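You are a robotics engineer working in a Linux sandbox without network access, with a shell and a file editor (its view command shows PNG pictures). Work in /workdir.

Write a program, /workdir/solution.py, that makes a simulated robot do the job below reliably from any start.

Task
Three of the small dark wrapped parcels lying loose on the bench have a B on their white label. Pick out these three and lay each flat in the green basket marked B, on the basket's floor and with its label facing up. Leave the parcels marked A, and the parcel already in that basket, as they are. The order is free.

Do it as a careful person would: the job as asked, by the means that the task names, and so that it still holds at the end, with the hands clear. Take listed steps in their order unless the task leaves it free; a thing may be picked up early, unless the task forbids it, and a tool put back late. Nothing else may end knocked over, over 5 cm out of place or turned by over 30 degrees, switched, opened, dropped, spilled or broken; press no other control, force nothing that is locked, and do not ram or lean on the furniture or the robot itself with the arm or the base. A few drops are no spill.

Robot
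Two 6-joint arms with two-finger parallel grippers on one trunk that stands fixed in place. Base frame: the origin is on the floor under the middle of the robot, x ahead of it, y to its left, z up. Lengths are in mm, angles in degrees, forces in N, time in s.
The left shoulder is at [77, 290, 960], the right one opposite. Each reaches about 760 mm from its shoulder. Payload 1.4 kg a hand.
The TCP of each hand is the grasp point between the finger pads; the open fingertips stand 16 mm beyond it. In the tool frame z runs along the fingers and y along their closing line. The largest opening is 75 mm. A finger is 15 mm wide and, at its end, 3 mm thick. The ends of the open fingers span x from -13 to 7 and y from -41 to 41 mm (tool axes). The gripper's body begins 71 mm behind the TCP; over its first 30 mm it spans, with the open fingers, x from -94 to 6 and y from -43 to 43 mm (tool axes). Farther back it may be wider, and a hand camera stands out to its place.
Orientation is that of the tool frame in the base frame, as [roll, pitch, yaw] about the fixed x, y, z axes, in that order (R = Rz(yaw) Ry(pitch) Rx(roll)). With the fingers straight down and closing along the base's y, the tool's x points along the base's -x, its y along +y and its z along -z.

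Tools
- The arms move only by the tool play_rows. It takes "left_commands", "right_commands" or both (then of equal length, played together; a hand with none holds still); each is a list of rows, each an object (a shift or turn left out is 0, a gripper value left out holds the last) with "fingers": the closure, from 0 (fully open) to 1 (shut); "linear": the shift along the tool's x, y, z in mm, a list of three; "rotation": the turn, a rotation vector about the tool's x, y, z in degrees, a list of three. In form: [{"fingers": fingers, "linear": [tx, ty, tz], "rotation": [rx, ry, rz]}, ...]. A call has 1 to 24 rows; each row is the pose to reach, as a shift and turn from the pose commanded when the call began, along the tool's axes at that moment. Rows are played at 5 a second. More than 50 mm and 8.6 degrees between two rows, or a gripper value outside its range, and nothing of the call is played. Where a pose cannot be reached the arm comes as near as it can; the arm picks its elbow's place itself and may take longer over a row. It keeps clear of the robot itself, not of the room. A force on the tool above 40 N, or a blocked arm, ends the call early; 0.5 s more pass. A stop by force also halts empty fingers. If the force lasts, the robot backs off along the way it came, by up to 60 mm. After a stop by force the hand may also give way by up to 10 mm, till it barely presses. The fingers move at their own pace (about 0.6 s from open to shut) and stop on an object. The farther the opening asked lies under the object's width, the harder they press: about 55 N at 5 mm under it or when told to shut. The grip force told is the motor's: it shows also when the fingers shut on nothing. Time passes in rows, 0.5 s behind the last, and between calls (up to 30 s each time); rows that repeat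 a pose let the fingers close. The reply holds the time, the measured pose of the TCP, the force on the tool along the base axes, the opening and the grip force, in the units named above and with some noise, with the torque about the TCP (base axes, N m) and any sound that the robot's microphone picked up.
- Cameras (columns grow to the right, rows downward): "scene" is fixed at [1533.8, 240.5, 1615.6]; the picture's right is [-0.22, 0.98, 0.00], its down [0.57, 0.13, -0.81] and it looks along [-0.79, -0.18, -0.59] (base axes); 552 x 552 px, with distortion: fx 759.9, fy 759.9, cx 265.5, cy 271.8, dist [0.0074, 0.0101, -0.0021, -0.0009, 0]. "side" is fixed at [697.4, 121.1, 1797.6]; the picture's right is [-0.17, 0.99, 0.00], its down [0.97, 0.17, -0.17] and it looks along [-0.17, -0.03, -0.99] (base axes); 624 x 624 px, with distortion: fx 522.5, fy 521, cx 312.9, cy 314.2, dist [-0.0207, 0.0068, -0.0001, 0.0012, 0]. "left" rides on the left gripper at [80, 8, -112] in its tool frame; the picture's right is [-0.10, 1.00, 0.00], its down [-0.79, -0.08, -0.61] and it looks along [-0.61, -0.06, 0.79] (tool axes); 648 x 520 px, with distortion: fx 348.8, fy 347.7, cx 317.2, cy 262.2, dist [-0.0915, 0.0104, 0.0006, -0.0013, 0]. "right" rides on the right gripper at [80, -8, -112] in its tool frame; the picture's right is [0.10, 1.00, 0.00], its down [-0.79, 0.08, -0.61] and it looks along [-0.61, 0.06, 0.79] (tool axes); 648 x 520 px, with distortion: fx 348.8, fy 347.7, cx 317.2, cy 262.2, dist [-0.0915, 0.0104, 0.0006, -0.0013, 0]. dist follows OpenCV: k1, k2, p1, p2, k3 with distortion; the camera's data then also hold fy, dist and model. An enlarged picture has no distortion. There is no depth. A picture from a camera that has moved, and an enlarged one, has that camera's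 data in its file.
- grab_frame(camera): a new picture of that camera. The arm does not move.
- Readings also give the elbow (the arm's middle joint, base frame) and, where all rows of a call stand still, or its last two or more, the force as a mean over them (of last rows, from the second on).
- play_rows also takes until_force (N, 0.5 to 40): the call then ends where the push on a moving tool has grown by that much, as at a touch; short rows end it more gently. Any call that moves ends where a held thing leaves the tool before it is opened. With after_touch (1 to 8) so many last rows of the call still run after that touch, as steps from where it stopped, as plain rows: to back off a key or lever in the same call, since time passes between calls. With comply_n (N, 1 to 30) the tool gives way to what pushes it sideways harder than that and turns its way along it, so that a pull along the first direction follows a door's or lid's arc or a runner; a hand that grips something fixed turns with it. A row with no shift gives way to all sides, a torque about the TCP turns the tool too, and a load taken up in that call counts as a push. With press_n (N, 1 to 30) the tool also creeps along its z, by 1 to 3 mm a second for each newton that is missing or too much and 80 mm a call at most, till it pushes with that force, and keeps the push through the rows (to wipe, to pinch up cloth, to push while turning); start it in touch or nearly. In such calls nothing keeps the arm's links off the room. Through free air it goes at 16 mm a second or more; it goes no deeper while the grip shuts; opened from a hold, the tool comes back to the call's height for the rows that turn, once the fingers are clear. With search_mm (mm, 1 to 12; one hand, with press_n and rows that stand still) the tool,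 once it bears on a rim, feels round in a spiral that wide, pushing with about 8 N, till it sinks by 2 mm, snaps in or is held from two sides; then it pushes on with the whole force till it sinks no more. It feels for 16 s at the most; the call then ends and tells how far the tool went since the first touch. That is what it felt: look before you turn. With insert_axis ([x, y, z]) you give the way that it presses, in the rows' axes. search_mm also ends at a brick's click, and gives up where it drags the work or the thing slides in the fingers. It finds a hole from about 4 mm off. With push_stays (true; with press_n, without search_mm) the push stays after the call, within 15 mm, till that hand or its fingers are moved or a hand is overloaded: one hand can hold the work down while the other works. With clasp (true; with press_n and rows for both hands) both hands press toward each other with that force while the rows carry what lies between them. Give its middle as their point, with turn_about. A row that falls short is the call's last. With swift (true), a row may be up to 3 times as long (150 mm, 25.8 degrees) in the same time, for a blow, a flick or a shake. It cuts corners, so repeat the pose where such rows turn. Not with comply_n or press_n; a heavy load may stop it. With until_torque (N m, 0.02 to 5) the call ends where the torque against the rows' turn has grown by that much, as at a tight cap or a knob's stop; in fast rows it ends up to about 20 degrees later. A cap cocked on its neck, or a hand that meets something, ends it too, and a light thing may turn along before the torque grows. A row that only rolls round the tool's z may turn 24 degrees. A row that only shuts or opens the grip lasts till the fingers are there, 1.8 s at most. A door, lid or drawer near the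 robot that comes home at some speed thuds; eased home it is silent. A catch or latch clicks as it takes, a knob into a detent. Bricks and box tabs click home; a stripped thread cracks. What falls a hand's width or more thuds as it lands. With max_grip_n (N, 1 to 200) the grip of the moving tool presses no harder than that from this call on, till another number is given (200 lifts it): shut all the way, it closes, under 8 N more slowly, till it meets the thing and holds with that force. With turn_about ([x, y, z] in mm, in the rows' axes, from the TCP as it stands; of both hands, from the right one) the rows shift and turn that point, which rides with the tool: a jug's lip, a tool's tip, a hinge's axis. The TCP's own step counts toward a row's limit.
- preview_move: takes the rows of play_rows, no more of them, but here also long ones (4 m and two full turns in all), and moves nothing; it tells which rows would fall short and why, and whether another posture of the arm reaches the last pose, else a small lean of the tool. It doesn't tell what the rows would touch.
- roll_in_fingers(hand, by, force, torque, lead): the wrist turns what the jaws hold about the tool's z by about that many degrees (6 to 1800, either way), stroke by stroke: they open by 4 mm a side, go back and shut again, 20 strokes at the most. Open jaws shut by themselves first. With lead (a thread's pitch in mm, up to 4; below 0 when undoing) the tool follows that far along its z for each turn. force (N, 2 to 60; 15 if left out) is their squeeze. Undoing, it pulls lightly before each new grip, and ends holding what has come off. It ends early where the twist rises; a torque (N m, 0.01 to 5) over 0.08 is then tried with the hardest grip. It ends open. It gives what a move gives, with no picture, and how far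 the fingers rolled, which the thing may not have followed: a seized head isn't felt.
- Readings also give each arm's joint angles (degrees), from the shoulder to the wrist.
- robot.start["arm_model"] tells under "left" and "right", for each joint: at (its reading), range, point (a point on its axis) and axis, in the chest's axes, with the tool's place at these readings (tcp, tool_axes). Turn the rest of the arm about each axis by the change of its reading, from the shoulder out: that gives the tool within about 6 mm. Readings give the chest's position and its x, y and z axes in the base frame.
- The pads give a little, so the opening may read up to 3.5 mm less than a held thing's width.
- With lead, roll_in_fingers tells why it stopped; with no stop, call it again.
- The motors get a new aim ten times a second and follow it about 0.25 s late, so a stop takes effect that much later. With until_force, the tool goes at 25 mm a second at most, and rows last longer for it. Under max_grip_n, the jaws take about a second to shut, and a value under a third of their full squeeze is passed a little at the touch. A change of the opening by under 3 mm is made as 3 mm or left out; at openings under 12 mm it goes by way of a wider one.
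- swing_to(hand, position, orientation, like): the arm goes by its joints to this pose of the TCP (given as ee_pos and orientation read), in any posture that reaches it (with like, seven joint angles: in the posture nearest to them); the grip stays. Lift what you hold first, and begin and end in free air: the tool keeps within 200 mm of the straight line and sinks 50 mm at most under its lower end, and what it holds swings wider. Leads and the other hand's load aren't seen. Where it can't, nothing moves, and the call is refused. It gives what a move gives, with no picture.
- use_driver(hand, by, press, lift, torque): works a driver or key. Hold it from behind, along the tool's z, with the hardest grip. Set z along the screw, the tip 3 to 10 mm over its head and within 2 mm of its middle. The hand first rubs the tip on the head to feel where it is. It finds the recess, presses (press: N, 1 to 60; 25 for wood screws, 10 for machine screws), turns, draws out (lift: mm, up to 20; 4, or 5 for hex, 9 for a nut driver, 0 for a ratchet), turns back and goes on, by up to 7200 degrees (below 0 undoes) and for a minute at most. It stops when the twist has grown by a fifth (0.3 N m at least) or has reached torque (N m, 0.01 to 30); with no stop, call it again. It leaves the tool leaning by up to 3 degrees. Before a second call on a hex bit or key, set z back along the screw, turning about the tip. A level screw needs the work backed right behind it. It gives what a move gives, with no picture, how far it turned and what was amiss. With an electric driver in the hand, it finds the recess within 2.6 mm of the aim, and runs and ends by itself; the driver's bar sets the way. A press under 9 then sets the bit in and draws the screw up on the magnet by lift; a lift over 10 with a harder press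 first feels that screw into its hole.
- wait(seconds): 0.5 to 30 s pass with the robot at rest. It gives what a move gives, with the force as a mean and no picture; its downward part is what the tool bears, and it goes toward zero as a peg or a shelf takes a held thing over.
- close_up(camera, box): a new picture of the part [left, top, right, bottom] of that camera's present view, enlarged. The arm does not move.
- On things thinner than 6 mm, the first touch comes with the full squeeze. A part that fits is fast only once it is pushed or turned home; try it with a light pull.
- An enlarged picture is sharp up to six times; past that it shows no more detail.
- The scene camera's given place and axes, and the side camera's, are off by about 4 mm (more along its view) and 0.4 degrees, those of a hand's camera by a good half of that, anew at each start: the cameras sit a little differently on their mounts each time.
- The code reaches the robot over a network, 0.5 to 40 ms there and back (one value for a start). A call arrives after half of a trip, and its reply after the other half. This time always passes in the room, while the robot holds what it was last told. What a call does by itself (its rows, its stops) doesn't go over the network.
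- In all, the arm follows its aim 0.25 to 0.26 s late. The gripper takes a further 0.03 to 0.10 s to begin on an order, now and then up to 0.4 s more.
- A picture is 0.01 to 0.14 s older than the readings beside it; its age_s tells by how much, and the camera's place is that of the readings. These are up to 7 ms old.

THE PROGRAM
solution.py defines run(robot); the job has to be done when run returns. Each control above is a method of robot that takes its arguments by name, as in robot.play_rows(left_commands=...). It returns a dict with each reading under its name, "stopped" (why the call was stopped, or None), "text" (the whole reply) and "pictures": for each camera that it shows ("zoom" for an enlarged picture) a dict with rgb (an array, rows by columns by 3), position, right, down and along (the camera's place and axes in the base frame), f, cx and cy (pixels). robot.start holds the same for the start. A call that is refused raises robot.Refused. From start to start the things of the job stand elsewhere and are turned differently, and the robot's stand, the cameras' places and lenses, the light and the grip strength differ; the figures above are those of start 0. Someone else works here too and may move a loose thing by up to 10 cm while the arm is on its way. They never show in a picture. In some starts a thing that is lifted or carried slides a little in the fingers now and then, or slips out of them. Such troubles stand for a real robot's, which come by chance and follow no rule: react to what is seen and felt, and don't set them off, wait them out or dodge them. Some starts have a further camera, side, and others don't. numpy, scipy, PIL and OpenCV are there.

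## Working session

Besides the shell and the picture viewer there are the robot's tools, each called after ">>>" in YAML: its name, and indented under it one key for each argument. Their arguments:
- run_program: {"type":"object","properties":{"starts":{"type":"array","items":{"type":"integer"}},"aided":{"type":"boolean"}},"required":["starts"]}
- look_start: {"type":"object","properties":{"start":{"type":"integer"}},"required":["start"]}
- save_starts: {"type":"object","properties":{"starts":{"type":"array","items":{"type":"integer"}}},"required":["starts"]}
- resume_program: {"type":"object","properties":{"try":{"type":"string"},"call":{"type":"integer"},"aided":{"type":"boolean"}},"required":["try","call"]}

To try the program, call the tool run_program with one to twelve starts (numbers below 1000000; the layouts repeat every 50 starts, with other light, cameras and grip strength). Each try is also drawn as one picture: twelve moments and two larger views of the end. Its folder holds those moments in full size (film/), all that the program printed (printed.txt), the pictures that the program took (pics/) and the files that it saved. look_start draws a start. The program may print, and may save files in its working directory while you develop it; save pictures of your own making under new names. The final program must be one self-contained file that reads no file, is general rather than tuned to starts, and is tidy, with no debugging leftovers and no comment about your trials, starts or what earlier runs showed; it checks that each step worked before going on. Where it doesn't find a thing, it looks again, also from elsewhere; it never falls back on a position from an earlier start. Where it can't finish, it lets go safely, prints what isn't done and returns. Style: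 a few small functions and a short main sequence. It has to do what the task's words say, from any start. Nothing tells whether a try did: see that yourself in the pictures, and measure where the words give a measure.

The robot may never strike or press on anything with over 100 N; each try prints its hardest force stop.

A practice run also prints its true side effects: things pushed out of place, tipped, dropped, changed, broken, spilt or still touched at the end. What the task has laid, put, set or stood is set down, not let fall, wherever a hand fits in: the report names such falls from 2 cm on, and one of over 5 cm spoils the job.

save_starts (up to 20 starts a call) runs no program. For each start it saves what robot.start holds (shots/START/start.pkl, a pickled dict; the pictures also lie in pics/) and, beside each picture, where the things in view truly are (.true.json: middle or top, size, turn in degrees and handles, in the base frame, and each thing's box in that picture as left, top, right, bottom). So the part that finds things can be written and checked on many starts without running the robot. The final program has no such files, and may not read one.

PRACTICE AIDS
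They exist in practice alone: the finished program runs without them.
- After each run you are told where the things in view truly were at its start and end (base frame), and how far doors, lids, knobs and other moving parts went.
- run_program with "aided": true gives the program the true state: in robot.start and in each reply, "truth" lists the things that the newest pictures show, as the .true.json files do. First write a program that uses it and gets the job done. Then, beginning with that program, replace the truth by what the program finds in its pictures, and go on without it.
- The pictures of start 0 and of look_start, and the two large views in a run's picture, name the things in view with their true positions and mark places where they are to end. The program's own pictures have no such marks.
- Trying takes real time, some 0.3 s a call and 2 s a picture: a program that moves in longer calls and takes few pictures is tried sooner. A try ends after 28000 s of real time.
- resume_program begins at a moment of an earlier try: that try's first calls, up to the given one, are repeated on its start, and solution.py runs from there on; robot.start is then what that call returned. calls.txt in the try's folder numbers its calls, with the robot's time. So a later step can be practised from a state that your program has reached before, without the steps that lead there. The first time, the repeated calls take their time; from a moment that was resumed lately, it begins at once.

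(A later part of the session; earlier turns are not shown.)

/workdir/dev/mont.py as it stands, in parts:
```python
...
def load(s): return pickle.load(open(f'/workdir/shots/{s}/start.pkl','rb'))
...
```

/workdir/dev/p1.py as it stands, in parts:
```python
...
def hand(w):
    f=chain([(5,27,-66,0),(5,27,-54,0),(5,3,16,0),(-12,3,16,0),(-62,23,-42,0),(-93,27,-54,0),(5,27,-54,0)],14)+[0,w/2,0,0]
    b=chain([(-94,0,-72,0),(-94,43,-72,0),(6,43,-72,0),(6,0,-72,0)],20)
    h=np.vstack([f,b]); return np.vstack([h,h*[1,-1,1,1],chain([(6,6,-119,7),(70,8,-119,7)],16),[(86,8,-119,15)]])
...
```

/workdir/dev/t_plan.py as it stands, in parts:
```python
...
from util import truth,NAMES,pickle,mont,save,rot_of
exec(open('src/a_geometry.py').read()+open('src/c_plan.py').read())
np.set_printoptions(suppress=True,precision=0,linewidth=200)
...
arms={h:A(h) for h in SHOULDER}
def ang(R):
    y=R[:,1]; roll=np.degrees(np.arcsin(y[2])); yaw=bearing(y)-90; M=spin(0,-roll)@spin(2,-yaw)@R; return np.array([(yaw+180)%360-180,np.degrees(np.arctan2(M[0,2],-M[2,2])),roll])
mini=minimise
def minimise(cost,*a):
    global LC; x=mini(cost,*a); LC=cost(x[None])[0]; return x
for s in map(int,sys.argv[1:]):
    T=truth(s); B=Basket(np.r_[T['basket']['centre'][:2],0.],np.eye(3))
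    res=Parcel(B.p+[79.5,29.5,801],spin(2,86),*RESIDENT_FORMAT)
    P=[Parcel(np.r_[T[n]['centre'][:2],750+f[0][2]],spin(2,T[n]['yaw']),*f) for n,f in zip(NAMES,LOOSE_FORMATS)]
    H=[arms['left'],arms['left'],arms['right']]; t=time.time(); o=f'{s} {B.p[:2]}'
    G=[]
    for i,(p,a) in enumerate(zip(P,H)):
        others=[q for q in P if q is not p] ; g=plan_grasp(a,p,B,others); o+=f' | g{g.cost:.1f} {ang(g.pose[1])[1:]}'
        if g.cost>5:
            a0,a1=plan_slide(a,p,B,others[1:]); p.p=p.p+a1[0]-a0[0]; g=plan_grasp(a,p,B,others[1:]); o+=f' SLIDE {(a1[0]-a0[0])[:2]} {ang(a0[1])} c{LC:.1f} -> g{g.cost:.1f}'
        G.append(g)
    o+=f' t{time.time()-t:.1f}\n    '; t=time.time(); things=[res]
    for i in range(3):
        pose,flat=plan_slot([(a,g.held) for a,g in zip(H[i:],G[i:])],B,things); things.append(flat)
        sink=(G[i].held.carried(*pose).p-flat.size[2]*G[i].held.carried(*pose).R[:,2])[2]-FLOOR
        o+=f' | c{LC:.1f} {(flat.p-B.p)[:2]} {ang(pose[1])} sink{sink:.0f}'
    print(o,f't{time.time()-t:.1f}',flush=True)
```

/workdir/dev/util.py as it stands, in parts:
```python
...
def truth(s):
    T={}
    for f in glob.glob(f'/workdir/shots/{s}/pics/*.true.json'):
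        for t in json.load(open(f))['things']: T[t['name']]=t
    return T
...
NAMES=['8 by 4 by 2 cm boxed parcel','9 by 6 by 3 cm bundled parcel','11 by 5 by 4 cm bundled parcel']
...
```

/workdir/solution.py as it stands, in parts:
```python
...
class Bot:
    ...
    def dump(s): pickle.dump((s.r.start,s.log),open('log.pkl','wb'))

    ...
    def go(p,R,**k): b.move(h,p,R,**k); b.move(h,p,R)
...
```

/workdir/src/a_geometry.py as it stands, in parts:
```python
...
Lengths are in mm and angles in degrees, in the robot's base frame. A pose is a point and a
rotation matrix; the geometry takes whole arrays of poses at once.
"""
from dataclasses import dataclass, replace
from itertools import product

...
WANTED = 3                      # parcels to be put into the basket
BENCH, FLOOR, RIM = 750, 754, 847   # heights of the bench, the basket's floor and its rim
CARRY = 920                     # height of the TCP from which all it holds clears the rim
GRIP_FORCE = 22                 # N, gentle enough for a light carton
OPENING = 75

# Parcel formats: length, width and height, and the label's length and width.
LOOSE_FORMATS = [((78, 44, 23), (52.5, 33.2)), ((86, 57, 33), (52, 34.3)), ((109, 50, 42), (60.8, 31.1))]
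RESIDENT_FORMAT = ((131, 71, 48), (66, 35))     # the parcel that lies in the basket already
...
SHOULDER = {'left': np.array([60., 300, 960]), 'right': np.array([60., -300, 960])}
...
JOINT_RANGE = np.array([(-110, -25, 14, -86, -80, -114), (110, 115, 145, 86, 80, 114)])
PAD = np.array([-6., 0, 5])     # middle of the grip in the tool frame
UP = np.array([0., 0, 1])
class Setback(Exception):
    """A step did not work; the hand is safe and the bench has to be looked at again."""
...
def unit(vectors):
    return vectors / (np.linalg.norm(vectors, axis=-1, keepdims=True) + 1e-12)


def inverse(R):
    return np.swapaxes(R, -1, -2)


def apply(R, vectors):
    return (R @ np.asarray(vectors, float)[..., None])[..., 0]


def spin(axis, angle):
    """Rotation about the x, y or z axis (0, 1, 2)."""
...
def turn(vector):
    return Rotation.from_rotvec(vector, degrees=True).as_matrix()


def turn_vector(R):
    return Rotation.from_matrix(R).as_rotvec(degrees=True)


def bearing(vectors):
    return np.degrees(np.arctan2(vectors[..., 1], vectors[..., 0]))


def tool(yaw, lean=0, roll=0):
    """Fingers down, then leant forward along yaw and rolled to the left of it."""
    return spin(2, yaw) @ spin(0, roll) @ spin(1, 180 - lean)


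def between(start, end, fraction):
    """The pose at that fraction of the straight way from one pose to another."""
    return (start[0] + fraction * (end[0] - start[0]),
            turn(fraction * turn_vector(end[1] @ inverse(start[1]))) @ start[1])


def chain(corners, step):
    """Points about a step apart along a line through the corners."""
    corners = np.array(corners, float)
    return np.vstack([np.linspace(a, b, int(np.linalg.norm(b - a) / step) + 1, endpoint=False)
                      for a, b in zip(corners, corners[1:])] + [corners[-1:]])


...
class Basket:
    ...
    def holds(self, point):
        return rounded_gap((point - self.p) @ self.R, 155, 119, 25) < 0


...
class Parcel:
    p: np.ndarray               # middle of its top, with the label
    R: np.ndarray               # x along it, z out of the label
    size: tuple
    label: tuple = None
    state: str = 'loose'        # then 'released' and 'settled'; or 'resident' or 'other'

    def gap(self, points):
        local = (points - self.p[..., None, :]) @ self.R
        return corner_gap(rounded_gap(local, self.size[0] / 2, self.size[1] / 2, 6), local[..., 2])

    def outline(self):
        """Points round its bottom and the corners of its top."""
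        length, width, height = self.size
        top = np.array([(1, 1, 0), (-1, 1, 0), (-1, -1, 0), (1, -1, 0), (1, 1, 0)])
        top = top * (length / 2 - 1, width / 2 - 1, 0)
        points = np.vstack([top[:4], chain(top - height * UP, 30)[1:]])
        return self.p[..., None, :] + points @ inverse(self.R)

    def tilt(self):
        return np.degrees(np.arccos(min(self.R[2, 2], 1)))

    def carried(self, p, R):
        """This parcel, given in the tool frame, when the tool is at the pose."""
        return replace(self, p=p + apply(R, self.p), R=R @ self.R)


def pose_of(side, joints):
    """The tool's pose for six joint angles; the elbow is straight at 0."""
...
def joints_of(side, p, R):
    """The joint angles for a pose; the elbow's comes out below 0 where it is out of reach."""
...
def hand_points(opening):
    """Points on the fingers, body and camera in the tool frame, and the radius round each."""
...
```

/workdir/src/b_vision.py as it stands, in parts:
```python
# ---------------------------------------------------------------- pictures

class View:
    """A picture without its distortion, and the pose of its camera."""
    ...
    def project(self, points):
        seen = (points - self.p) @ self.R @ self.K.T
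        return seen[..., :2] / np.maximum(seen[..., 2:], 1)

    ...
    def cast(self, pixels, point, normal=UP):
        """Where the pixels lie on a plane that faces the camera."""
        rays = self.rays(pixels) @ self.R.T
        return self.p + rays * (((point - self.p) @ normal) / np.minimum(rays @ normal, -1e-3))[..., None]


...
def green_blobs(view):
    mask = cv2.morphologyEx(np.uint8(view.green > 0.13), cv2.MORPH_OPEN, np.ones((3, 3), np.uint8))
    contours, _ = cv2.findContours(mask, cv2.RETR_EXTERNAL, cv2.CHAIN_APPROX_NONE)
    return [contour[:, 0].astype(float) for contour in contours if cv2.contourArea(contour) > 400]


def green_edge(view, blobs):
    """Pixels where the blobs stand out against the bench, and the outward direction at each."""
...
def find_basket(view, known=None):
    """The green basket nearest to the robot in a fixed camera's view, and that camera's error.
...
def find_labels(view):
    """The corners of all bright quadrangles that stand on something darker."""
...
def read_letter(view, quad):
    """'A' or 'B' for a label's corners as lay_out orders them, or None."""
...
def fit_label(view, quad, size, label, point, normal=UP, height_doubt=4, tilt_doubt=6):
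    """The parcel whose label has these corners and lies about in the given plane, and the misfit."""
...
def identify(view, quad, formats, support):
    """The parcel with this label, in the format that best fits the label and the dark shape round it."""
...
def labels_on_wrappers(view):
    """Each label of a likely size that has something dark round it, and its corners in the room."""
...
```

```bash
cd /workdir && cat > src/c_plan.py <<'EOF'
# ---------------------------------------------------------------- planning

def risk(margin):
    """What it costs to leave only that margin, in mm or degrees."""
    return 10 * np.exp(-np.maximum(margin, 0) / 3) - 4 * np.minimum(margin, 0)


def within_reach(arm, p, R, most=28):
    """The pose, tilted away from the shoulder just as far as the arm needs to reach it."""
    radial = spin(2, bearing(p - SHOULDER[arm.side]))
    tilts = np.arange(0, most + 1, 4).reshape((-1,) + (1,) * (p.ndim - 1))
    options = radial @ spin(1, -tilts) @ inverse(radial) @ R
    best = np.argmax(np.minimum(arm.slack(p, options), 12) - tilts / 20, 0)
    return p, np.take_along_axis(options, np.asarray(best)[None, ..., None, None], 0)[0]


def above(arm, p, R):
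    """The pose at carrying height from which the fingers come down edgewise to this one."""
    way = UP - R[..., 2:, 1] * R[..., :, 1]
    return within_reach(arm, p + way * (CARRY - p[..., 2:]) / way[..., 2:], R)


def swept(arm, pose, opening, load=None):
    """Points of the hand and its load on the way down to the poses, lowest first, their radii,
    and the least room that the joints have on that way."""
    points, radii = hand_points(opening)
    if load is not None:
        points = np.concatenate([np.broadcast_to(points, (len(load),) + points.shape), load], 1)
        radii = np.r_[radii, np.zeros(load.shape[1])]
    top = above(arm, *pose)
    way = [between(pose, top, fraction) for fraction in (0, 0.12, 0.26, 0.44, 0.65)]
    return (np.stack([p[:, None] + points @ inverse(R) for p, R in way]), radii,
            np.minimum(arm.slack(*pose), arm.slack(*top)))


def descent_cost(sweep, basket, things):
    """The risk of touching anything, or of running out of reach, on such a way."""
    points, radii, slack = sweep
    gaps = [basket.gap(points)] + [thing.gap(points[:3]) for thing in things]
    return risk(np.min([(gap - radii).min((0, 2)) for gap in gaps], 0)) + risk(slack)


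def improve(cost, x, low, high, rounds, share=1):
    """Random local search from each of the guesses x; returns them and their costs, best first.

    Each try changes that share of the unknowns.
    """
    rng = np.random.default_rng(0)
    costs = cost(x)
    for _ in range(rounds):
        spread = 0.15 * 0.04 ** rng.random((len(x), 1)) * (high - low) * (rng.random(x.shape) < share)
        trial = np.clip(x + spread * rng.normal(size=x.shape), low, high)
        trial_costs = cost(trial)
        x, costs = np.where((trial_costs < costs)[:, None], trial, x), np.minimum(costs, trial_costs)
    return x[np.argsort(costs)], np.sort(costs)


def good_guesses(cost, low, high, cell):
    """Good points of a box, drawn from different cells of its first axes, and their costs."""
    x = np.random.default_rng(0).uniform(low, high, (5000, len(low)))
    x = x[np.argsort(cost(x))]
    firsts = np.unique(x[:, :len(cell)] // cell, axis=0, return_index=True)[1]
    x = x[np.sort(firsts)[:160]]
    return improve(cost, x, np.maximum(low, x - REFINE(cell, low)), np.minimum(high, x + REFINE(cell, low)), 25)


def REFINE(cell, low):
    return np.r_[np.array(cell) / 2, np.full(len(low) - len(cell), 99)]


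@dataclass
class Grasp:
    cost: float
    pose: tuple
    opening: float
    lean: float
    pads: np.ndarray            # where the pads take hold, from the middle of the parcel's top


def plan_grasps(arm, parcel, basket, things):
    """For each lean, the best grip across the parcel's width."""
    length, width, height = parcel.size
    lean, flip, roll, skew, offset, room = np.array(list(product(
        LEANS, (0, 180), range(-15, 16, 5), (-8, 0, 8), (-10, 0, 10), (6, 9, 13))), float).T
    opening = np.minimum(width + 2 * room, OPENING)
    too_low = np.maximum(3 - 0.3 * height + (opening / 2 + 3) * np.abs(np.sin(np.radians(roll))), 0)
    pads = np.c_[offset, 0 * offset, 13 - 0.7 * height + too_low]
    frame = parcel.R @ spin(2, flip)
    R = frame @ tool(skew, lean, roll)
    p = parcel.p + apply(frame, pads) - R @ PAD
    cost = (((lean - 10) / 45) ** 2 + (roll / 16) ** 2 + (skew / 14) ** 2 + (offset / 18) ** 2
            + (too_low / 4) ** 2 + (OPENING - opening) / 80)
    near = arm.slack(p, R) > 0
    cost[~near] = 99
    if near.any():
        cost[near] += descent_cost(swept(arm, (p[near], R[near]), opening[near]), basket, [parcel, *things])
    best = [np.argmin(np.where(lean == each, cost, np.inf)) for each in LEANS]
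    return [Grasp(cost[i], (p[i], R[i]), opening[i], lean[i], pads[i]) for i in best]


def in_hand(parcel, lean, pads):
    """The parcel in the tool frame, once the fingers have shut on it."""
    R = inverse(tool(0, lean))
    return replace(parcel, p=PAD - apply(R, pads), R=R)


def set_down(held, basket, slot):
    """For a slot (x, y in the basket; the tool's yaw, lean and roll): the tool's pose as the held
    parcel touches the floor, the parcel once it lies flat, and how far it sinks when let go."""
    R = tool(slot[..., 2], slot[..., 3], slot[..., 4])
    parcel = held.carried(np.zeros(3), R)
    bottom = parcel.p - held.size[2] * parcel.R[..., 2]
    sink = bottom[..., 2] - parcel.outline()[..., 2].min(-1)
    spot = basket.p + slot[..., :2] @ basket.R[:, :2].T + FLOOR * UP
    flat = replace(held, p=spot + held.size[2] * UP, R=spin(2, bearing(parcel.R[..., 0])), state='released')
    return (spot + sink[..., None] * UP - bottom, R), flat, sink


def plan_layout(jobs, basket, things):
    """The grasp and slot for the first of the jobs (arm, parcel, grasps), such that the parcels of
    the others fit into the basket after it."""
    def evaluate(job, x, earlier=()):
        arm, parcel, grasps = job
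        pick = np.minimum(x[:, 5] * len(grasps), len(grasps) - 1).astype(int)
        grasp_cost, lean, pads = (np.array([getattr(g, name) for g in grasps])[pick] for name in ('cost', 'lean', 'pads'))
        held = in_hand(parcel, lean, pads)
        pose, flat, sink = set_down(held, basket, x)
        sweep = swept(arm, pose, parcel.size[1] + RELEASE, held.outline())
        cost = grasp_cost + (sink / 9) ** 2 + descent_cost(sweep, basket, [*things, *earlier])
        return cost, flat, sweep[0][0], pick

    def joint_cost(x):
        total, earlier = 0, []
        for job, slot in zip(jobs, np.split(x, len(jobs), 1)):
            cost, flat, _, _ = evaluate(job, slot, earlier)
            total, earlier = total + cost, earlier + [flat]
        return total

    low, high = np.array([(-115, -80, -130, -15, -20, 0), (115, 80, 130, 50, 20, 1)])
    options = [good_guesses(lambda x: evaluate(job, x)[0], low, high, (25, 25, 45))[0] for job in jobs]
    costs, flats, points, _ = zip(*map(evaluate, jobs, options))
    index = np.ix_(*(range(len(option)) for option in options))
    total = sum(cost[i] for cost, i in zip(costs, index))
    for a, b in combinations(range(len(jobs)), 2):
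        total = total + risk(flats[a].gap(points[b][:, None]).min(-1) + 4)[index[b], index[a]]
    best = np.unravel_index(np.argsort(total, None)[:600:6], total.shape)
    x = np.hstack([option[i] for option, i in zip(options, best)])
    for count in (100, 30):
        x, total = improve(joint_cost, x[:count], np.tile(low, len(jobs)), np.tile(high, len(jobs)), 80, 0.25)
    return jobs[0][2][evaluate(jobs[0], x[:1])[3][0]], x[0, :5], total[0]


def plan_slide(arm, parcel, basket, things):
    """The poses between which shut fingers on its top draw a parcel to where it can be gripped."""
    def poses(x):
        shift, R = np.c_[x[:, :2], 0 * x[:, 0]], tool(*x[:, 2:].T)
        return shift, parcel.p - 0.3 * parcel.size[2] * unit(shift) - R @ (5, 0, 16), R

    def cost(x):
        shift, p, R = poses(x)
        total = np.linalg.norm(shift, axis=1) / 100 + (x[:, 3] / 50) ** 2 + (x[:, 4] / 40) ** 2
        for fraction in (0, 0.5, 1):
            total += descent_cost(swept(arm, (p + fraction * shift, R), 0), basket, things)
        for fraction in (0.35, 0.7, 1):
            moved = parcel.outline() + fraction * shift[:, None]
            gap = np.min([thing.gap(moved).min(1) for thing in [basket, *things]], 0)
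            total += risk(gap / 2) / 2
        goal = parcel.p + shift
        too_far = np.linalg.norm((goal - SHOULDER[arm.side])[:, :2], axis=1) - 500
        too_near = basket.p[0] - 120 - goal[:, 0]       # the bench is only known to reach so far
        return (total + np.maximum(50 - gap, 0) / 5 + np.maximum(too_far, 0) / 30
                + np.maximum(too_near, 0) / 5 * (shift[:, 0] < 0))

    low, high = np.array([(-160, -160, -130, 5, -35), (160, 160, 130, 55, 35)])
    x = improve(cost, good_guesses(cost, low, high, (40, 40, 45))[0][:40], low, high, 60)[0]
    shift, p, R = poses(x[:1])
    return (p[0], R[0]), (p[0] + shift[0], R[0])


EOF
python - <<'EOF'
s=open('src/a_geometry.py').read()
s=s.replace("from itertools import product","from itertools import combinations, product")
s=s.replace("OPENING = 75\n","OPENING = 75                    # the fingers' widest\nRELEASE = 10                    # how much wider than a parcel they open to let it go\nLEANS = range(-15, 41, 5)       # of the fingers on a parcel\n")
s=s.replace('''        """Points round its bottom and the corners of its top."""''','''        """The corners of its top, and points round and along its bottom."""''')
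s=s.replace('''        points = np.vstack([top[:4], chain(top - height * UP, 30)[1:]])''','''        bottom = np.vstack([chain(top, 30)[1:], np.outer((-0.25, 0, 0.25), (length, 0, 0))])
        points = np.vstack([top[:4], bottom - height * UP])''')
open('src/a_geometry.py','w').write(s)
s=open('dev/t_plan.py').read()
a=s.index('mini=minimise'); 
s=s[:a]+'''
for s in map(int,sys.argv[1:]):
    T=truth(s); B=Basket(np.r_[T['basket']['centre'][:2],0.],np.eye(3))
    res=Parcel(B.p+[79.5,29.5,801],spin(2,86),*RESIDENT_FORMAT)
    P=[Parcel(np.r_[T[n]['centre'][:2],750+f[0][2]],spin(2,T[n]['yaw']),*f) for n,f in zip(NAMES,LOOSE_FORMATS)]
    H=[arms['left'],arms['left'],arms['right']]; t=time.time(); o=f'{s} {B.p[:2]}'
    G=[]; best=lambda G:min(G,key=lambda g:g.cost)
    for i,(p,a) in enumerate(zip(P,H)):
        others=[q for q in P if q is not p] ; gs=plan_grasps(a,p,B,others); g=best(gs); o+=f' | g{g.cost:.1f} {ang(g.pose[1])[1:]}'
        if g.cost>4:
            a0,a1=plan_slide(a,p,B,others[1:]); p.p=p.p+a1[0]-a0[0]; gs=plan_grasps(a,p,B,others[1:]); o+=f' SLIDE {(a1[0]-a0[0])[:2]} {ang(a0[1])} -> g{best(gs).cost:.1f}'
        G.append([g for g in gs if g.cost<=best(gs).cost+3])
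    o+=f' t{time.time()-t:.1f}\\n    '; t=time.time(); things=[res]
    for i in range(3):
        g,slot,c=plan_layout(list(zip(H,P,G))[i:],B,things); held=in_hand(P[i],g.lean,g.pads); pose,flat,sink=set_down(held,B,slot)
        pts,rad,sl=swept(H[i],(pose[0][None],pose[1][None]),P[i].size[1]+RELEASE,held.outline()[None])
        o+=f' | c{c:.1f} {slot} l{g.lean:.0f} sink{sink:.0f} gap{(B.gap(pts)-rad).min():.0f},{min((t_.gap(pts)-rad).min() for t_ in things):.0f}'; things.append(flat)
    print(o,f't{time.time()-t:.1f}',flush=True)
'''
open('dev/t_plan.py','w').write(s)
EOF
export OMP_NUM_THREADS=1 OPENBLAS_NUM_THREADS=1; (python dev/t_plan.py 0 3 7 9 10 11 > /tmp/a1.txt 2>&1 & python dev/t_plan.py 18 19 23 25 28 2 > /tmp/a2.txt 2>&1; wait); cat /tmp/a1.txt /tmp/a2.txt
```

```text
0 [640. -20.] | g0.2 [10.  0.] | g5.6 [ 40. -15.] SLIDE [-136.   -8.] [-89.   8.  30.] -> g0.6 | g0.2 [20.  0.] t1.8
     | c3.7 [ -4.  52. -86.  28.  20.] l25 sink9 gap13,24 | c1.8 [-82.  43.  -1.  25.  -0.] l20 sink4 gap12,12 | c0.3 [-71. -39.   1.  20.   3.] l20 sink1 gap15,16 t6.4
3 [640.  30.] | g0.2 [10.  0.] | g99.0 [-15. -15.] SLIDE [-137.   34.] [ 78.  11. -30.] -> g0.9 | g0.2 [10.  0.] t1.6
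     | c5.0 [ -7.  52. -77.  27.  18.] l25 sink8 gap11,22 | c2.5 [-84.  32.   2.  30.  -2.] l30 sink1 gap12,12 | c1.0 [-75. -64.  -4.  31.  -9.] l30 sink4 gap11,15 t6.6
7 [640. -70.] | g6.0 [ 35. -15.] SLIDE [ 6. 37.] [ 20.   5. -11.] -> g0.4 | g3.7 [ 15. -10.] | g0.2 [5. 0.] t1.5
     | c10.6 [-26.  57. -84.  26.  20.] l25 sink8 gap9,46 | c8.7 [-77.  30. -10.  29.  -1.] l5 sink17 gap13,11 | c0.6 [-75. -51.  -3.  16.  -2.] l15 sink2 gap11,11 t6.0
9 [640. -20.] | g0.3 [15.  0.] | g99.0 [-15. -15.] SLIDE [-142.    8.] [ 80.   6. -32.] -> g0.7 | g0.4 [10.  5.] t1.6
     | c5.4 [-89. -67.  -3.  33. -14.] l40 sink9 gap13,88 | c4.2 [-85.  62.   0.  28.  13.] l25 sink8 gap12,47 | c2.0 [ -8. -29.  84.  25. -19.] l25 sink8 gap8,8 t6.1
10 [640. -70.] | g0.2 [5. 0.] | g99.0 [-15. -15.] SLIDE [-160.   73.] [ 10.  55. -19.] -> g0.6 | g0.4 [30.  0.] t1.4
     | c6.7 [-11.  52. -78.  31.  20.] l20 sink14 gap12,29 | c2.6 [-88.  48.   3.  37.   6.] l40 sink5 gap10,10 | c0.7 [-73. -37.  -3.  29.   5.] l30 sink3 gap12,18 t6.0
11 [640. -70.] | g0.4 [0. 0.] | g1.3 [35.  5.] | g0.3 [5. 0.] t0.3
     | c8.1 [-87. -42. -13.  34. -18.] l30 sink9 gap8,83 | c4.3 [-83.  35.  -2.  38.  -3.] l35 sink4 gap9,13 | c2.6 [  2. -34. -56.  29.  16.] l25 sink10 gap8,8 t6.1
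18 [640. -20.] | g0.2 [15.  0.] | g3.2 [40. 10.] | g0.2 [5. 0.] t0.3
     | c6.5 [  3.  54. -79.  28.  20.] l25 sink9 gap11,14 | c4.3 [-77.  40.   3.  36.  -0.] l40 sink3 gap11,14 | c0.5 [-71. -38.   2.  20.   4.] l20 sink2 gap14,14 t6.4
19 [540. -70.] | g0.2 [10.  0.] | g6.5 [ 30. -15.] SLIDE [-106.   53.] [ 77.   5. -25.] -> g0.5 | g0.2 [15.  0.] t1.7
     | c1.9 [ -0.  49. -86.  15.  15.] l15 sink5 gap18,16 | c1.0 [-82.  36.   2.  15.  -0.] l15 sink0 gap15,17 | c0.5 [-52. -42.   1.  10.   3.] l10 sink1 gap14,14 t6.5
23 [640. -70.] | g0.2 [10.  0.] | g0.6 [25.  0.] | g0.5 [10.  5.] t0.2
     | c8.4 [-88.  42.  -1.  34.   5.] l30 sink4 gap11,92 | c7.3 [-89. -69.  -2.  35. -20.] l35 sink10 gap8,25 | c3.0 [ -1.  -5. -86.   0.  20.] l0 sink8 gap18,7 t6.3
25 [540. -70.] | g0.2 [15.  0.] | g1.7 [  0. -10.] | g0.2 [5. 0.] t0.4
     | c3.5 [  4.  54. -87.  14.  16.] l15 sink6 gap13,14 | c2.3 [-77.  37.   5.  21.  -1.] l20 sink1 gap17,17 | c0.4 [-27. -45.  21.  10.  -4.] l10 sink2 gap18,17 t5.9
28 [540. -20.] | g0.6 [-5. -5.] | g0.6 [15.  0.] | g11.1 [30. 15.] SLIDE [  1. -37.] [-78.   5.  11.] -> g0.3 t1.6
     | c2.7 [  3.  41. -86.   2.  17.] l0 sink7 gap25,12 | c1.2 [-81.  35.   2.  15.  -1.] l15 sink1 gap16,19 | c0.6 [-68. -47.  15.  12.  -3.] l10 sink3 gap13,13 t6.3
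2 [540. -20.] | g0.2 [10.  0.] | g0.6 [5. 0.] | g0.2 [15.  0.] t0.3
     | c1.9 [  2.  51. -84.  20.  14.] l20 sink5 gap15,15 | c1.2 [-80.  42.   4.  20.   1.] l20 sink1 gap16,17 | c0.3 [-29. -41.  17.  15.  -0.] l15 sink0 gap14,15 t6.2
```

```bash
cd /workdir && cat > src/d_main.py <<'EOF'
# ---------------------------------------------------------------- the arms

class Arm:
    """One arm, steered by where its hand truly is.

    The joints read several degrees off. Their errors, and a shift of the whole arm, are estimated
    from the basket's outline in every picture of the hand's camera.
    """
    DOUBT = np.array([1.5, 3, 3, 4, 3, 3, 8, 8, 4])
    DRIFT = np.array([0.3] * 6 + [1.5] * 3)

    def __init__(self, robot, side):
        self.robot, self.side, self.reply = robot, side, robot.start
        self.error, self.cov = np.zeros(9), np.diag(self.DOUBT ** 2)
        self.calibrated = False

    def reading(self):
        return (np.array(self.reply[f'{self.side}_ee_pos']),
                Rotation.from_euler('xyz', self.reply[f'{self.side}_orientation'], degrees=True).as_matrix())

    def width(self):
        return self.reply[f'{self.side}_gripper_width']

    def pose(self, error=None):
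        error = self.error if error is None else error
        p, R = pose_of(self.side, joints_of(self.side, *self.reading()) + error[:6])
        return p + error[6:], R

    def joints(self, p, R):
        """What the joints read at a true pose."""
        return joints_of(self.side, p - self.error[6:], R) - self.error[:6]

    def slack(self, p, R):
        """How far the joints, true and read, are from their limits at the poses."""
        read = self.joints(p, R)
        both = np.stack([read, read + self.error[:6]])
        return np.minimum(both - JOINT_RANGE[0], JOINT_RANGE[1] - both).min((0, -1))

    def play(self, rows, **options):
        self.reply = self.robot.play_rows(**{f'{self.side}_commands': rows}, **options)
        return not self.reply['stopped']

    def follow(self, way, step=35, **options):
        """Move along way(0..1), a curve of read poses. False if the move was stopped."""
        p, R = way(np.linspace(0, 1, 50))
        turns = np.linalg.norm(turn_vector(R[1:] @ inverse(R[:-1])), axis=1)
        count = int(49 * max(np.linalg.norm(np.diff(p, axis=0), axis=1).max() / step, turns.max() / 7)) + 1
        p, R = way(np.arange(1, count + 1) / count)
        for first in range(0, count, 24):
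            p0, R0 = self.reading() if first == 0 else (p[first - 1], R[first - 1])
            rows = [{'linear': ((point - p0) @ R0).tolist(), 'rotation': turn_vector(R0.T @ axes).tolist()}
                    for point, axes in zip(p[first:first + 24], R[first:first + 24])]
            if not self.play(rows, **options):
                return False
        return True

    def move(self, pose, tries=3, **options):
        """Go straight to a true pose, making up for the joints' give. False if the move was stopped."""
        goal = pose_of(self.side, self.joints(*pose))
        for _ in range(tries):
            start = self.reading()
            if not self.follow(lambda fraction: between(start, goal, fraction[:, None]), **options):
                return False
            if np.linalg.norm(self.reading()[0] - goal[0]) < 2:
                break
        return True

    def rise(self):
        if self.pose()[0][2] < CARRY - 15 and not self.move(above(self, *self.pose()), tries=2, step=20):
            raise Setback('the hand was stopped on its way up')

    def travel(self, pose):
        """Go to a pose at or above carrying height, turning each joint the short way."""
        def way(fraction):
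            p, R = pose_of(self.side, start + fraction[:, None] * (goal - start))
            return np.c_[p[:, :2], np.maximum(p[:, 2], np.linspace(*heights, 50)[np.int32(49 * fraction)])], R

        self.rise()
        start, goal = joints_of(self.side, *self.reading()), self.joints(*pose)
        heights = self.reading()[0][2], pose_of(self.side, goal)[0][2]
        if not self.follow(way):
            raise Setback('the hand was stopped on its way')

    def park(self):
        outward = np.sign(SHOULDER[self.side][1])
        pose = SHOULDER[self.side] + (190, 180 * outward, 40), tool(30 * outward, 10)
        if np.linalg.norm(self.pose()[0] - pose[0]) > 50:
            self.travel(pose)

    def fingers(self, opening):
        self.play([{'fingers': 1 - min(opening / OPENING, 1)}] * 3, max_grip_n=GRIP_FORCE)

    def descend(self, pose, height):
        """Come down in stages from above the pose to that height over it. False at a touch."""
        top = above(self, *pose)
        stages = np.linspace(top[0][2] - pose[0][2], height, 4)[1:] / (top[0][2] - pose[0][2])
        return self.move(top) and all(self.approach(between(pose, top, stage), 10) for stage in stages)

    def approach(self, pose, force):
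        """Move gently to a pose. False at a touch; friction alone is no touch, as it is gone at the next try."""
        for _ in range(4):
            before = self.pose()[0]
            if self.move(pose, step=5, until_force=force):
                return True
            if np.linalg.norm(self.pose()[0] - before) < 3:
                break
        return False

    def look(self, basket):
        """A picture from the hand, with the arm's errors brought up to date by it."""
        def placed(error):
            p, R = self.pose(error)
            return p + R @ mount, R @ axes, basket

        view = View(self.robot.grab_frame(camera=self.side)['pictures'][self.side])
        p, R = self.reading()
        mount, axes = (view.p - p) @ R, R.T @ view.R
        blobs = green_blobs(view)
        edge = green_edge(view, blobs) if blobs else ([], [])
        if len(edge[0]) > 40:
            error, cov, agree = fit_outline(view, edge, placed, self.error, self.cov + np.diag(self.DRIFT ** 2))
            if agree > max(35, 0.35 * len(edge[0])):
                self.error, self.cov, self.calibrated = error, cov, True
        view.p, view.R, _ = placed(self.error)
        return view


# ---------------------------------------------------------------- the bench

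class Bench:
    """What is known of the basket and the parcels."""

    def __init__(self, robot):
        self.robot = robot
        self.arms = [Arm(robot, side) for side in SHOULDER]
        self.cameras = [name for name in ('scene', 'side') if name in robot.start['pictures']]
        self.basket, self.parcels, self.untouched = None, [], True

    def of(self, *states):
        return [parcel for parcel in self.parcels if parcel.state in states]

    def round(self, parcel):
        """The other things near a parcel."""
        return [other for other in self.parcels if other is not parcel and np.linalg.norm(other.p - parcel.p) < 300]

    def arm_for(self, point):
        return min(self.arms, key=lambda arm: np.linalg.norm(SHOULDER[arm.side] - (point - self.basket.p * (0, 1, 0))))

    def note(self, view):
        """Enter the parcels of a view; returns those marked B."""
        seen = []
        for quad, corners in labels_on_wrappers(view):
            middle, letter = corners.mean(0), read_letter(view, quad)
            old = min(self.parcels, key=lambda parcel: np.linalg.norm(parcel.p - middle), default=None)
            if old and np.linalg.norm(view.cast(quad, old.p).mean(0) - old.p) > 30:
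                old = None
            inside = self.basket.holds(middle)
            if letter != 'B':
                if not inside and (not old or letter == 'A'):
                    R = spin(2, bearing(corners[1] - corners[0]))
                    self.enter(Parcel(middle + 12 * UP, R, (100, 70, 47), state='other'), old)
            elif inside and (old.state == 'resident' if old else self.untouched):
                if not old:
                    size, label = RESIDENT_FORMAT
                    found = fit_label(view, quad, size, label, (FLOOR + size[2] - 1) * UP, tilt_doubt=0.01)[0]
                    self.enter(replace(found, state='resident'), old)
            else:
                laid = old and old.state in ('released', 'settled')
                formats = [(old.size, old.label)] if laid else LOOSE_FORMATS
                found = identify(view, quad, formats, FLOOR if inside else BENCH)
                if found.tilt() < 9:
                    found.R = spin(2, bearing(found.R[:, 0]))
                    found.state = 'settled' if laid else 'loose'
                seen.append(self.enter(found, old))
        return seen

    def enter(self, parcel, old):
        self.parcels = [other for other in self.parcels if other is not old] + [parcel]
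        return parcel

    def scan(self, camera):
        """Find the basket with a fixed camera, and read the labels in it and on either side."""
        view = View(self.robot.grab_frame(camera=camera)['pictures'][camera])
        found = find_basket(view, self.basket)
        if not found:
            return
        self.basket, error = self.basket or found[0], found[1]
        for sideways in (-300, 300, 0):
            middle = self.basket.p + (-20, sideways, BENCH + 30)
            half = 215 * view.K[0, 0] / ((middle - view.p) @ view.R[:, 2])
            box = np.clip(view.project(middle) + [[-half], [half]], 0, view.grey.shape[::-1]).ravel()
            if min(box[2:] - box[:2]) > 40:
                zoom = View(self.robot.close_up(camera=camera, box=[int(edge) for edge in box])['pictures']['zoom'])
                zoom.p, zoom.R = zoom.p + error[:3], turn(error[3:]) @ zoom.R
                self.note(zoom)

    def peer(self, arm, point, back=90, height=CARRY):
        """Look at a point with a hand's camera; returns the parcels marked B that it shows."""
        radial = unit((point - SHOULDER[arm.side]) * (1, 1, 0))
        p = (point - back * radial) * (1, 1, 0) + height * UP
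        arm.travel(within_reach(arm, p, tool(bearing(radial)), most=52))
        view = arm.look(self.basket)
        return self.note(view) if arm.calibrated else []

    def calibrate(self, arm):
        for back in (210, 160, 260):
            if not arm.calibrated:
                self.peer(arm, self.basket.p, back, CARRY + 40)
        if not arm.calibrated:
            raise Setback(f'the {arm.side} hand does not see the basket')

    def all_seen(self):
        return len(self.of('loose', 'settled')) >= WANTED and self.of('resident')

    def survey(self):
        """Look for all parcels marked B: with the fixed cameras, then if need be with the hands."""
        self.parcels = self.of('resident', 'released', 'settled', 'other')
        for arm in self.arms:
            arm.park()
        for camera in self.cameras:
            if not self.all_seen():
                self.scan(camera)
        if not self.basket:
            raise Setback('the basket is not to be seen')
        for ahead, sideways in ((0, 1), (0, -1), (-100, 270), (-100, -270), (80, 270), (80, -270), (-90, 1), (-90, -1)):
            if not self.all_seen():
                point = self.basket.p + (ahead, sideways, 0)
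                arm = self.arm_for(point)
                self.calibrate(arm)
                self.peer(arm, point, back=120, height=CARRY + 40)
                arm.park()
        if self.all_seen():
            self.parcels = self.of('resident', 'settled', 'loose', 'other')

    def find_again(self, parcel, seen, tolerance):
        """The parcel among those just seen, if it still lies where it did."""
        for other in seen:
            if np.linalg.norm(other.p - parcel.p) < tolerance:
                return other
        raise Setback('a parcel is not where it was')


# ---------------------------------------------------------------- the job

def feasible(grasps):
    least = min(grasp.cost for grasp in grasps)
    return [grasp for grasp in grasps if grasp.cost < least + 3] if least < TIGHT else []


def job_for(bench, parcel):
    """(arm, parcel, grasps); one that must be slid first is taken to allow a middling lean."""
    arm = bench.arm_for(parcel.p)
    grasps = feasible(plan_grasps(arm, parcel, bench.basket, bench.round(parcel)))
    return arm, parcel, grasps


def slide(bench, arm, parcel):
    """Draw a parcel that cannot be gripped where it lies to a better place."""
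    start, end = plan_slide(arm, parcel, bench.basket, bench.round(parcel))
    arm.fingers(0)
    arm.travel(above(arm, *start))
    if not arm.descend(start, 15) or arm.approach((start[0] - 12 * UP, start[1]), 5):
        raise Setback('the fingers did not come to rest on the parcel')
    press = (start[0][2] - arm.pose()[0][2] + SLIDE_PRESS) * UP
    arm.move((start[0] - press, start[1]), tries=1, step=4)
    arm.move((end[0] - press, end[1]), tries=1, step=6)
    arm.move((arm.pose()[0] + 25 * UP, arm.pose()[1]), tries=1, step=5)


def pick(bench, arm, parcel, grasp):
    """Grip the parcel and lift it; returns it as it lies in the hand."""
    arm.fingers(grasp.opening)
    arm.travel(above(arm, *grasp.pose))
    if not arm.descend(grasp.pose, 0.7 * parcel.size[2] + 28):
        raise Setback('the hand touched something above the parcel')
    seen = bench.find_again(parcel, bench.note(arm.look(bench.basket)), 14)
    twist = spin(2, (bearing(seen.R[:, 0]) - bearing(parcel.R[:, 0]) + 90) % 180 - 90)
    pose = seen.p + twist @ (grasp.pose[0] - parcel.p), twist @ grasp.pose[1]
    top = above(arm, *pose)
    arm.move(between(pose, top, (0.7 * parcel.size[2] + 12) / (top[0][2] - pose[0][2])), step=10)
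    arm.approach(pose, 8)
    if arm.pose()[0][2] > pose[0][2] + 7:
        raise Setback('the fingers did not get down beside the parcel')
    arm.fingers(0)
    if abs(arm.width() - parcel.size[1]) > 8:
        arm.fingers(grasp.opening)
        raise Setback('the fingers did not shut on the parcel')
    bench.parcels.remove(seen)
    bench.untouched = False
    arm.rise()
    return in_hand(parcel, grasp.lean, grasp.pads)


def check_hold(bench, arm, held):
    """The held parcel as the hand's camera shows it now; it may have slid between the fingers."""
    if arm.width() < held.size[2] - 8:
        raise Setback('the parcel slipped out of the fingers')
    view = arm.look(bench.basket)
    p, R = arm.pose()
    expected = held.carried(p, R)
    for quad in find_labels(view):
        if np.linalg.norm(view.cast(quad, expected.p, expected.R[:, 2]).mean(0) - expected.p) < 40:
            found, misfit = fit_label(view, quad, held.size, held.label, expected.p, expected.R[:, 2], 10, 15)
            normal, middle = found.R[:, 2] @ R, (found.p - p) @ R
            if misfit < 8 and abs(middle[1]) < 8:
                return replace(held, p=middle * (1, 0, 1), R=spin(1, bearing(normal[[2, 0]])))
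    return held


def place(bench, arm, held, slot):
    """Lower the held parcel till it touches the basket's floor, and let go."""
    for _ in range(3):
        arm.travel(above(arm, *set_down(held, bench.basket, slot)[0]))
        held = check_hold(bench, arm, held)
        pose, flat, sink = set_down(held, bench.basket, slot)
        if arm.descend(pose, 15):
            arm.approach((pose[0] - (sink + 10) * UP, pose[1]), 5)
        if arm.width() < held.size[2] - 8:
            raise Setback('the parcel slipped out of the fingers')
        if arm.pose()[0][2] < pose[0][2] + 8:
            break
    else:
        raise Setback('the parcel does not get down to the floor of the basket')
    arm.fingers(held.size[1] + RELEASE)
    bench.parcels.append(flat)


def handle_next(bench):
    """Take one loose parcel a step on: into the basket or, first, to where it can be gripped."""
    jobs = [job_for(bench, parcel) for parcel in bench.of('loose')]
    arm, parcel, _ = min(jobs, key=lambda job: (not job[2], job[1].size))
    later = [(a, p, grasps or [Grasp(0, None, OPENING, 20, (13 - 0.7 * p.size[2]) * UP)])
             for a, p, grasps in jobs if p is not parcel]
    bench.calibrate(arm)
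    parcel = bench.find_again(parcel, bench.peer(arm, parcel.p), 30)
    job = job_for(bench, parcel)
    if not job[2]:
        return slide(bench, arm, parcel)
    grasp, slot, _ = plan_layout([job, *later], bench.basket, bench.of('resident', 'released', 'settled'))
    place(bench, arm, pick(bench, arm, parcel, grasp), slot)


def run(robot):
    bench = Bench(robot)
    for _ in range(ROUNDS):
        try:
            bench.survey()
            if not bench.of('loose'):
                break
            handle_next(bench)
        except Setback as setback:
            print(f'Trying again: {setback}.')
    for arm in bench.arms:
        arm.park()
    done = len(bench.of('settled'))
    print('All parcels lie in the basket.' if done >= WANTED else f'Not done: {WANTED - done} parcels are not seen to lie flat in the basket.')
EOF
python - <<'EOF'
s=open('src/a_geometry.py').read()
s=s.replace("LEANS = range","TIGHT = 4                       # a grip that costs more is not tried\nSLIDE_PRESS = 8\nROUNDS = 10\nLEANS = range")
open('src/a_geometry.py','w').write(s)
EOF
cat > dev/tail.py <<'EOF'


# ================= debug
import pickle, time, traceback
np.set_printoptions(suppress=True, precision=1, linewidth=220)
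_LOG, _TXT, _S = [], [], {}
def _say(*a): _TXT.append('%4d %5.0f ' % (len(_LOG), _S.get('time', 0)) + ' '.join(str(x) for x in a))
def _ang(R):
    y=R[:,1]; roll=np.degrees(np.arcsin(y[2])); yaw=bearing(y)-90; M=spin(0,-roll)@spin(2,-yaw)@R
    return np.array([(yaw+180)%360-180,np.degrees(np.arctan2(M[0,2],-M[2,2])),roll])
def _pp(p): return f'<{p.state} {p.size[0]} {p.p} y{bearing(p.R[:,0]):.0f} t{p.tilt():.0f}>'
def _truth():
    return ' '.join(f"{t['name'][:2]}{t['centre']}y{t['yaw']:.0f}t{t['tilt']}" for t in _S.get('truth', []) if t['name'][:4] in ('8 by', '9 by', '11 b', 'bask'))
class _Rec:
    def __init__(s, r):
        s._r = r; s.start = r.start; s.Refused = r.Refused
        if NOSIDE: s.start = dict(r.start, pictures={k: v for k, v in r.start['pictures'].items() if k != 'side'})
    def __getattr__(s, n):
        def f(**k):
            r = getattr(s._r, n)(**k); _LOG.append((n, k, r))
            if 'time' in r: _S['time'] = r['time']
            if 'truth' in r: _S['truth'] = r['truth']
            if n == 'play_rows':
                h = 'left' if 'left_commands' in k else 'right'; rows = k[h + '_commands']
                _say('     .', h[0], len(rows), np.round(rows[-1].get('linear', rows[-1].get('fingers')), 1), k.get('until_force', ''), r[h + '_ee_pos'], 'F', r[h + '_ft_force'], 'w', r[h + '_gripper_width'], r[h + '_finger_force'], (r['stopped'] or '')[:110], [l for l in r['text'].split('\n') if 'sound' in l.lower() or 'short' in l] or '')
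            return r
        return f
def _wrap(owner, name, show):
    g = globals(); f = getattr(owner, name) if owner else g[name]
    def w(*a, **k):
        pre = a[0].pose()[0] if name == 'look' else None
        t = time.time()
        try: r = f(*a, **k)
        except Setback as e: _say('!!', name, e, _truth()); raise
        _say(name, show(a, r) if pre is None else f'{a[0].side} d{a[0].pose()[0]-pre} err{a[0].error} agree {_S.pop("agree", None)}', f'[{time.time()-t:.0f}s]' if time.time() - t > 3 else '')
        return r
    setattr(owner, name, w) if owner else g.__setitem__(name, w)
_fo = fit_outline
def fit_outline(*a):
    r = _fo(*a); _S['agree'] = (int(r[2]), len(a[1][0])); return r
_wrap(Arm, 'look', None)
_wrap(Bench, 'survey', lambda a, r: f'B{a[0].basket.p[:2]} ' + ' '.join(_pp(p) for p in a[0].parcels if p.state != 'other') + f' others {[tuple(p.p[:2].round().astype(int).tolist()) for p in a[0].of("other")]} | ' + _truth())
_wrap(Bench, 'note', lambda a, r: ' '.join(map(_pp, r)))
_wrap(None, 'plan_layout', lambda a, r: f'cost {r[2]:.1f} grasp {r[0].cost:.1f} {r[0].pose[0]} {_ang(r[0].pose[1])} open {r[0].opening} slot {r[1]}')
_wrap(None, 'plan_slide', lambda a, r: f'{r[0][0]} -> {r[1][0]} {_ang(r[0][1])}')
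_wrap(None, 'check_hold', lambda a, r: f'was {a[2].p} {bearing(a[2].R[[2,0],2]):.0f} now {r.p} {bearing(r.R[[2,0],2]):.0f}' + (' UNSEEN' if r is a[2] else ''))
_wrap(None, 'pick', lambda a, r: _truth())
_wrap(None, 'slide', lambda a, r: _truth())
_wrap(None, 'place', lambda a, r: f'{a[1].pose()[0]} {_pp(a[0].parcels[-1])} ' + _truth())
_wrap(None, 'handle_next', lambda a, r: '')
_run = run
def run(robot):
    rec = _Rec(robot)
    try: _run(rec)
    except Exception: _say(traceback.format_exc()); print(traceback.format_exc()[-600:])
    pickle.dump((rec.start, _LOG), open('log.pkl', 'wb')); open('log.txt', 'w').write('\n'.join(_TXT) + '\n')
EOF
cat > dev/mk.sh <<'EOF'
#!/bin/bash
# mk.sh [debug [noside]]
cd /workdir; cat src/a_geometry.py src/b_vision.py src/c_plan.py src/d_main.py > solution.py
if [ "$1" = debug ]; then echo "NOSIDE = $([ "$2" = noside ] && echo True || echo False)" >> solution.py; cat dev/tail.py >> solution.py; fi
python -c "import solution" && wc -l solution.py
EOF
chmod +x dev/mk.sh; dev/mk.sh debug
```

```text
1028 solution.py
```

>>> run_program:
  starts: [1]
  aided: true

```text
start 1: the program ran to its end; ended at 642 s after 362 calls; force stops 0; side effects: parcel is still touched; picture: runs/006_start1/film.png
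truly, at the start (base frame, mm): 8 by 4 by 2 cm boxed parcel middle [407.0, 265.0, 762.0], turned -14.0 degrees; basket middle [590.0, -20.0, 800.0], turned -90.0 degrees; 9 by 6 by 3 cm bundled parcel middle [539.0, 249.0, 767.0], turned -24.0 degrees; 11 by 5 by 4 cm bundled parcel middle [561.0, -227.0, 771.0], turned 53.0 degrees; unsealed soft mailer middle [520.0, 568.0, 765.0], turned -90.0 degrees; 13 by 7 by 5 cm bundled parcel middle [675.0, 16.0, 778.0], turned -90.0 degrees
truly, at the end (base frame, mm): 8 by 4 by 2 cm boxed parcel middle [253.0, 479.0, 988.0], turned 30.0 degrees; basket middle [590.0, -20.0, 800.0], turned -90.0 degrees; 9 by 6 by 3 cm bundled parcel middle [539.0, 249.0, 767.0], turned -24.0 degrees; 11 by 5 by 4 cm bundled parcel middle [561.0, -227.0, 771.0], turned 53.0 degrees; unsealed soft mailer middle [520.0, 568.0, 765.0], turned -90.0 degrees
truly, parts that move: parcel counter add key slides from 0 (shut) to 2 (open) mm: -0 at the start, -0 to -0 on the way, -0 at the end; parcel counter clear key slides from 0 (shut) to 2 (open) mm: -0 at the start, -0 to -0 on the way, -0 at the end; label printer print key slides from 0 (shut) to 2 (open) mm: -0 at the start, -0 to -0 on the way, -0 at the end; label printer power key slides from 0 (shut) to 2 (open) mm: -0 at the start, -0 to -0 on the way, -0 at the end
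Trying again: the parcel does not get down to the floor of the basket.
Trying again: a parcel is not where it was.
Trying again: a parcel is not where it was.
Trying again: a parcel is not where it was.
Trying again: a parcel is not where it was.
Trying again: a parcel is not where it was.
Trying again: a parcel is not where it was.
Trying again: a parcel is not where it was.
Trying again: a parcel is not where it was.
Trying again: a parcel is not where it was.
Not done: 3 parcels are not seen to lie flat in the basket.
```

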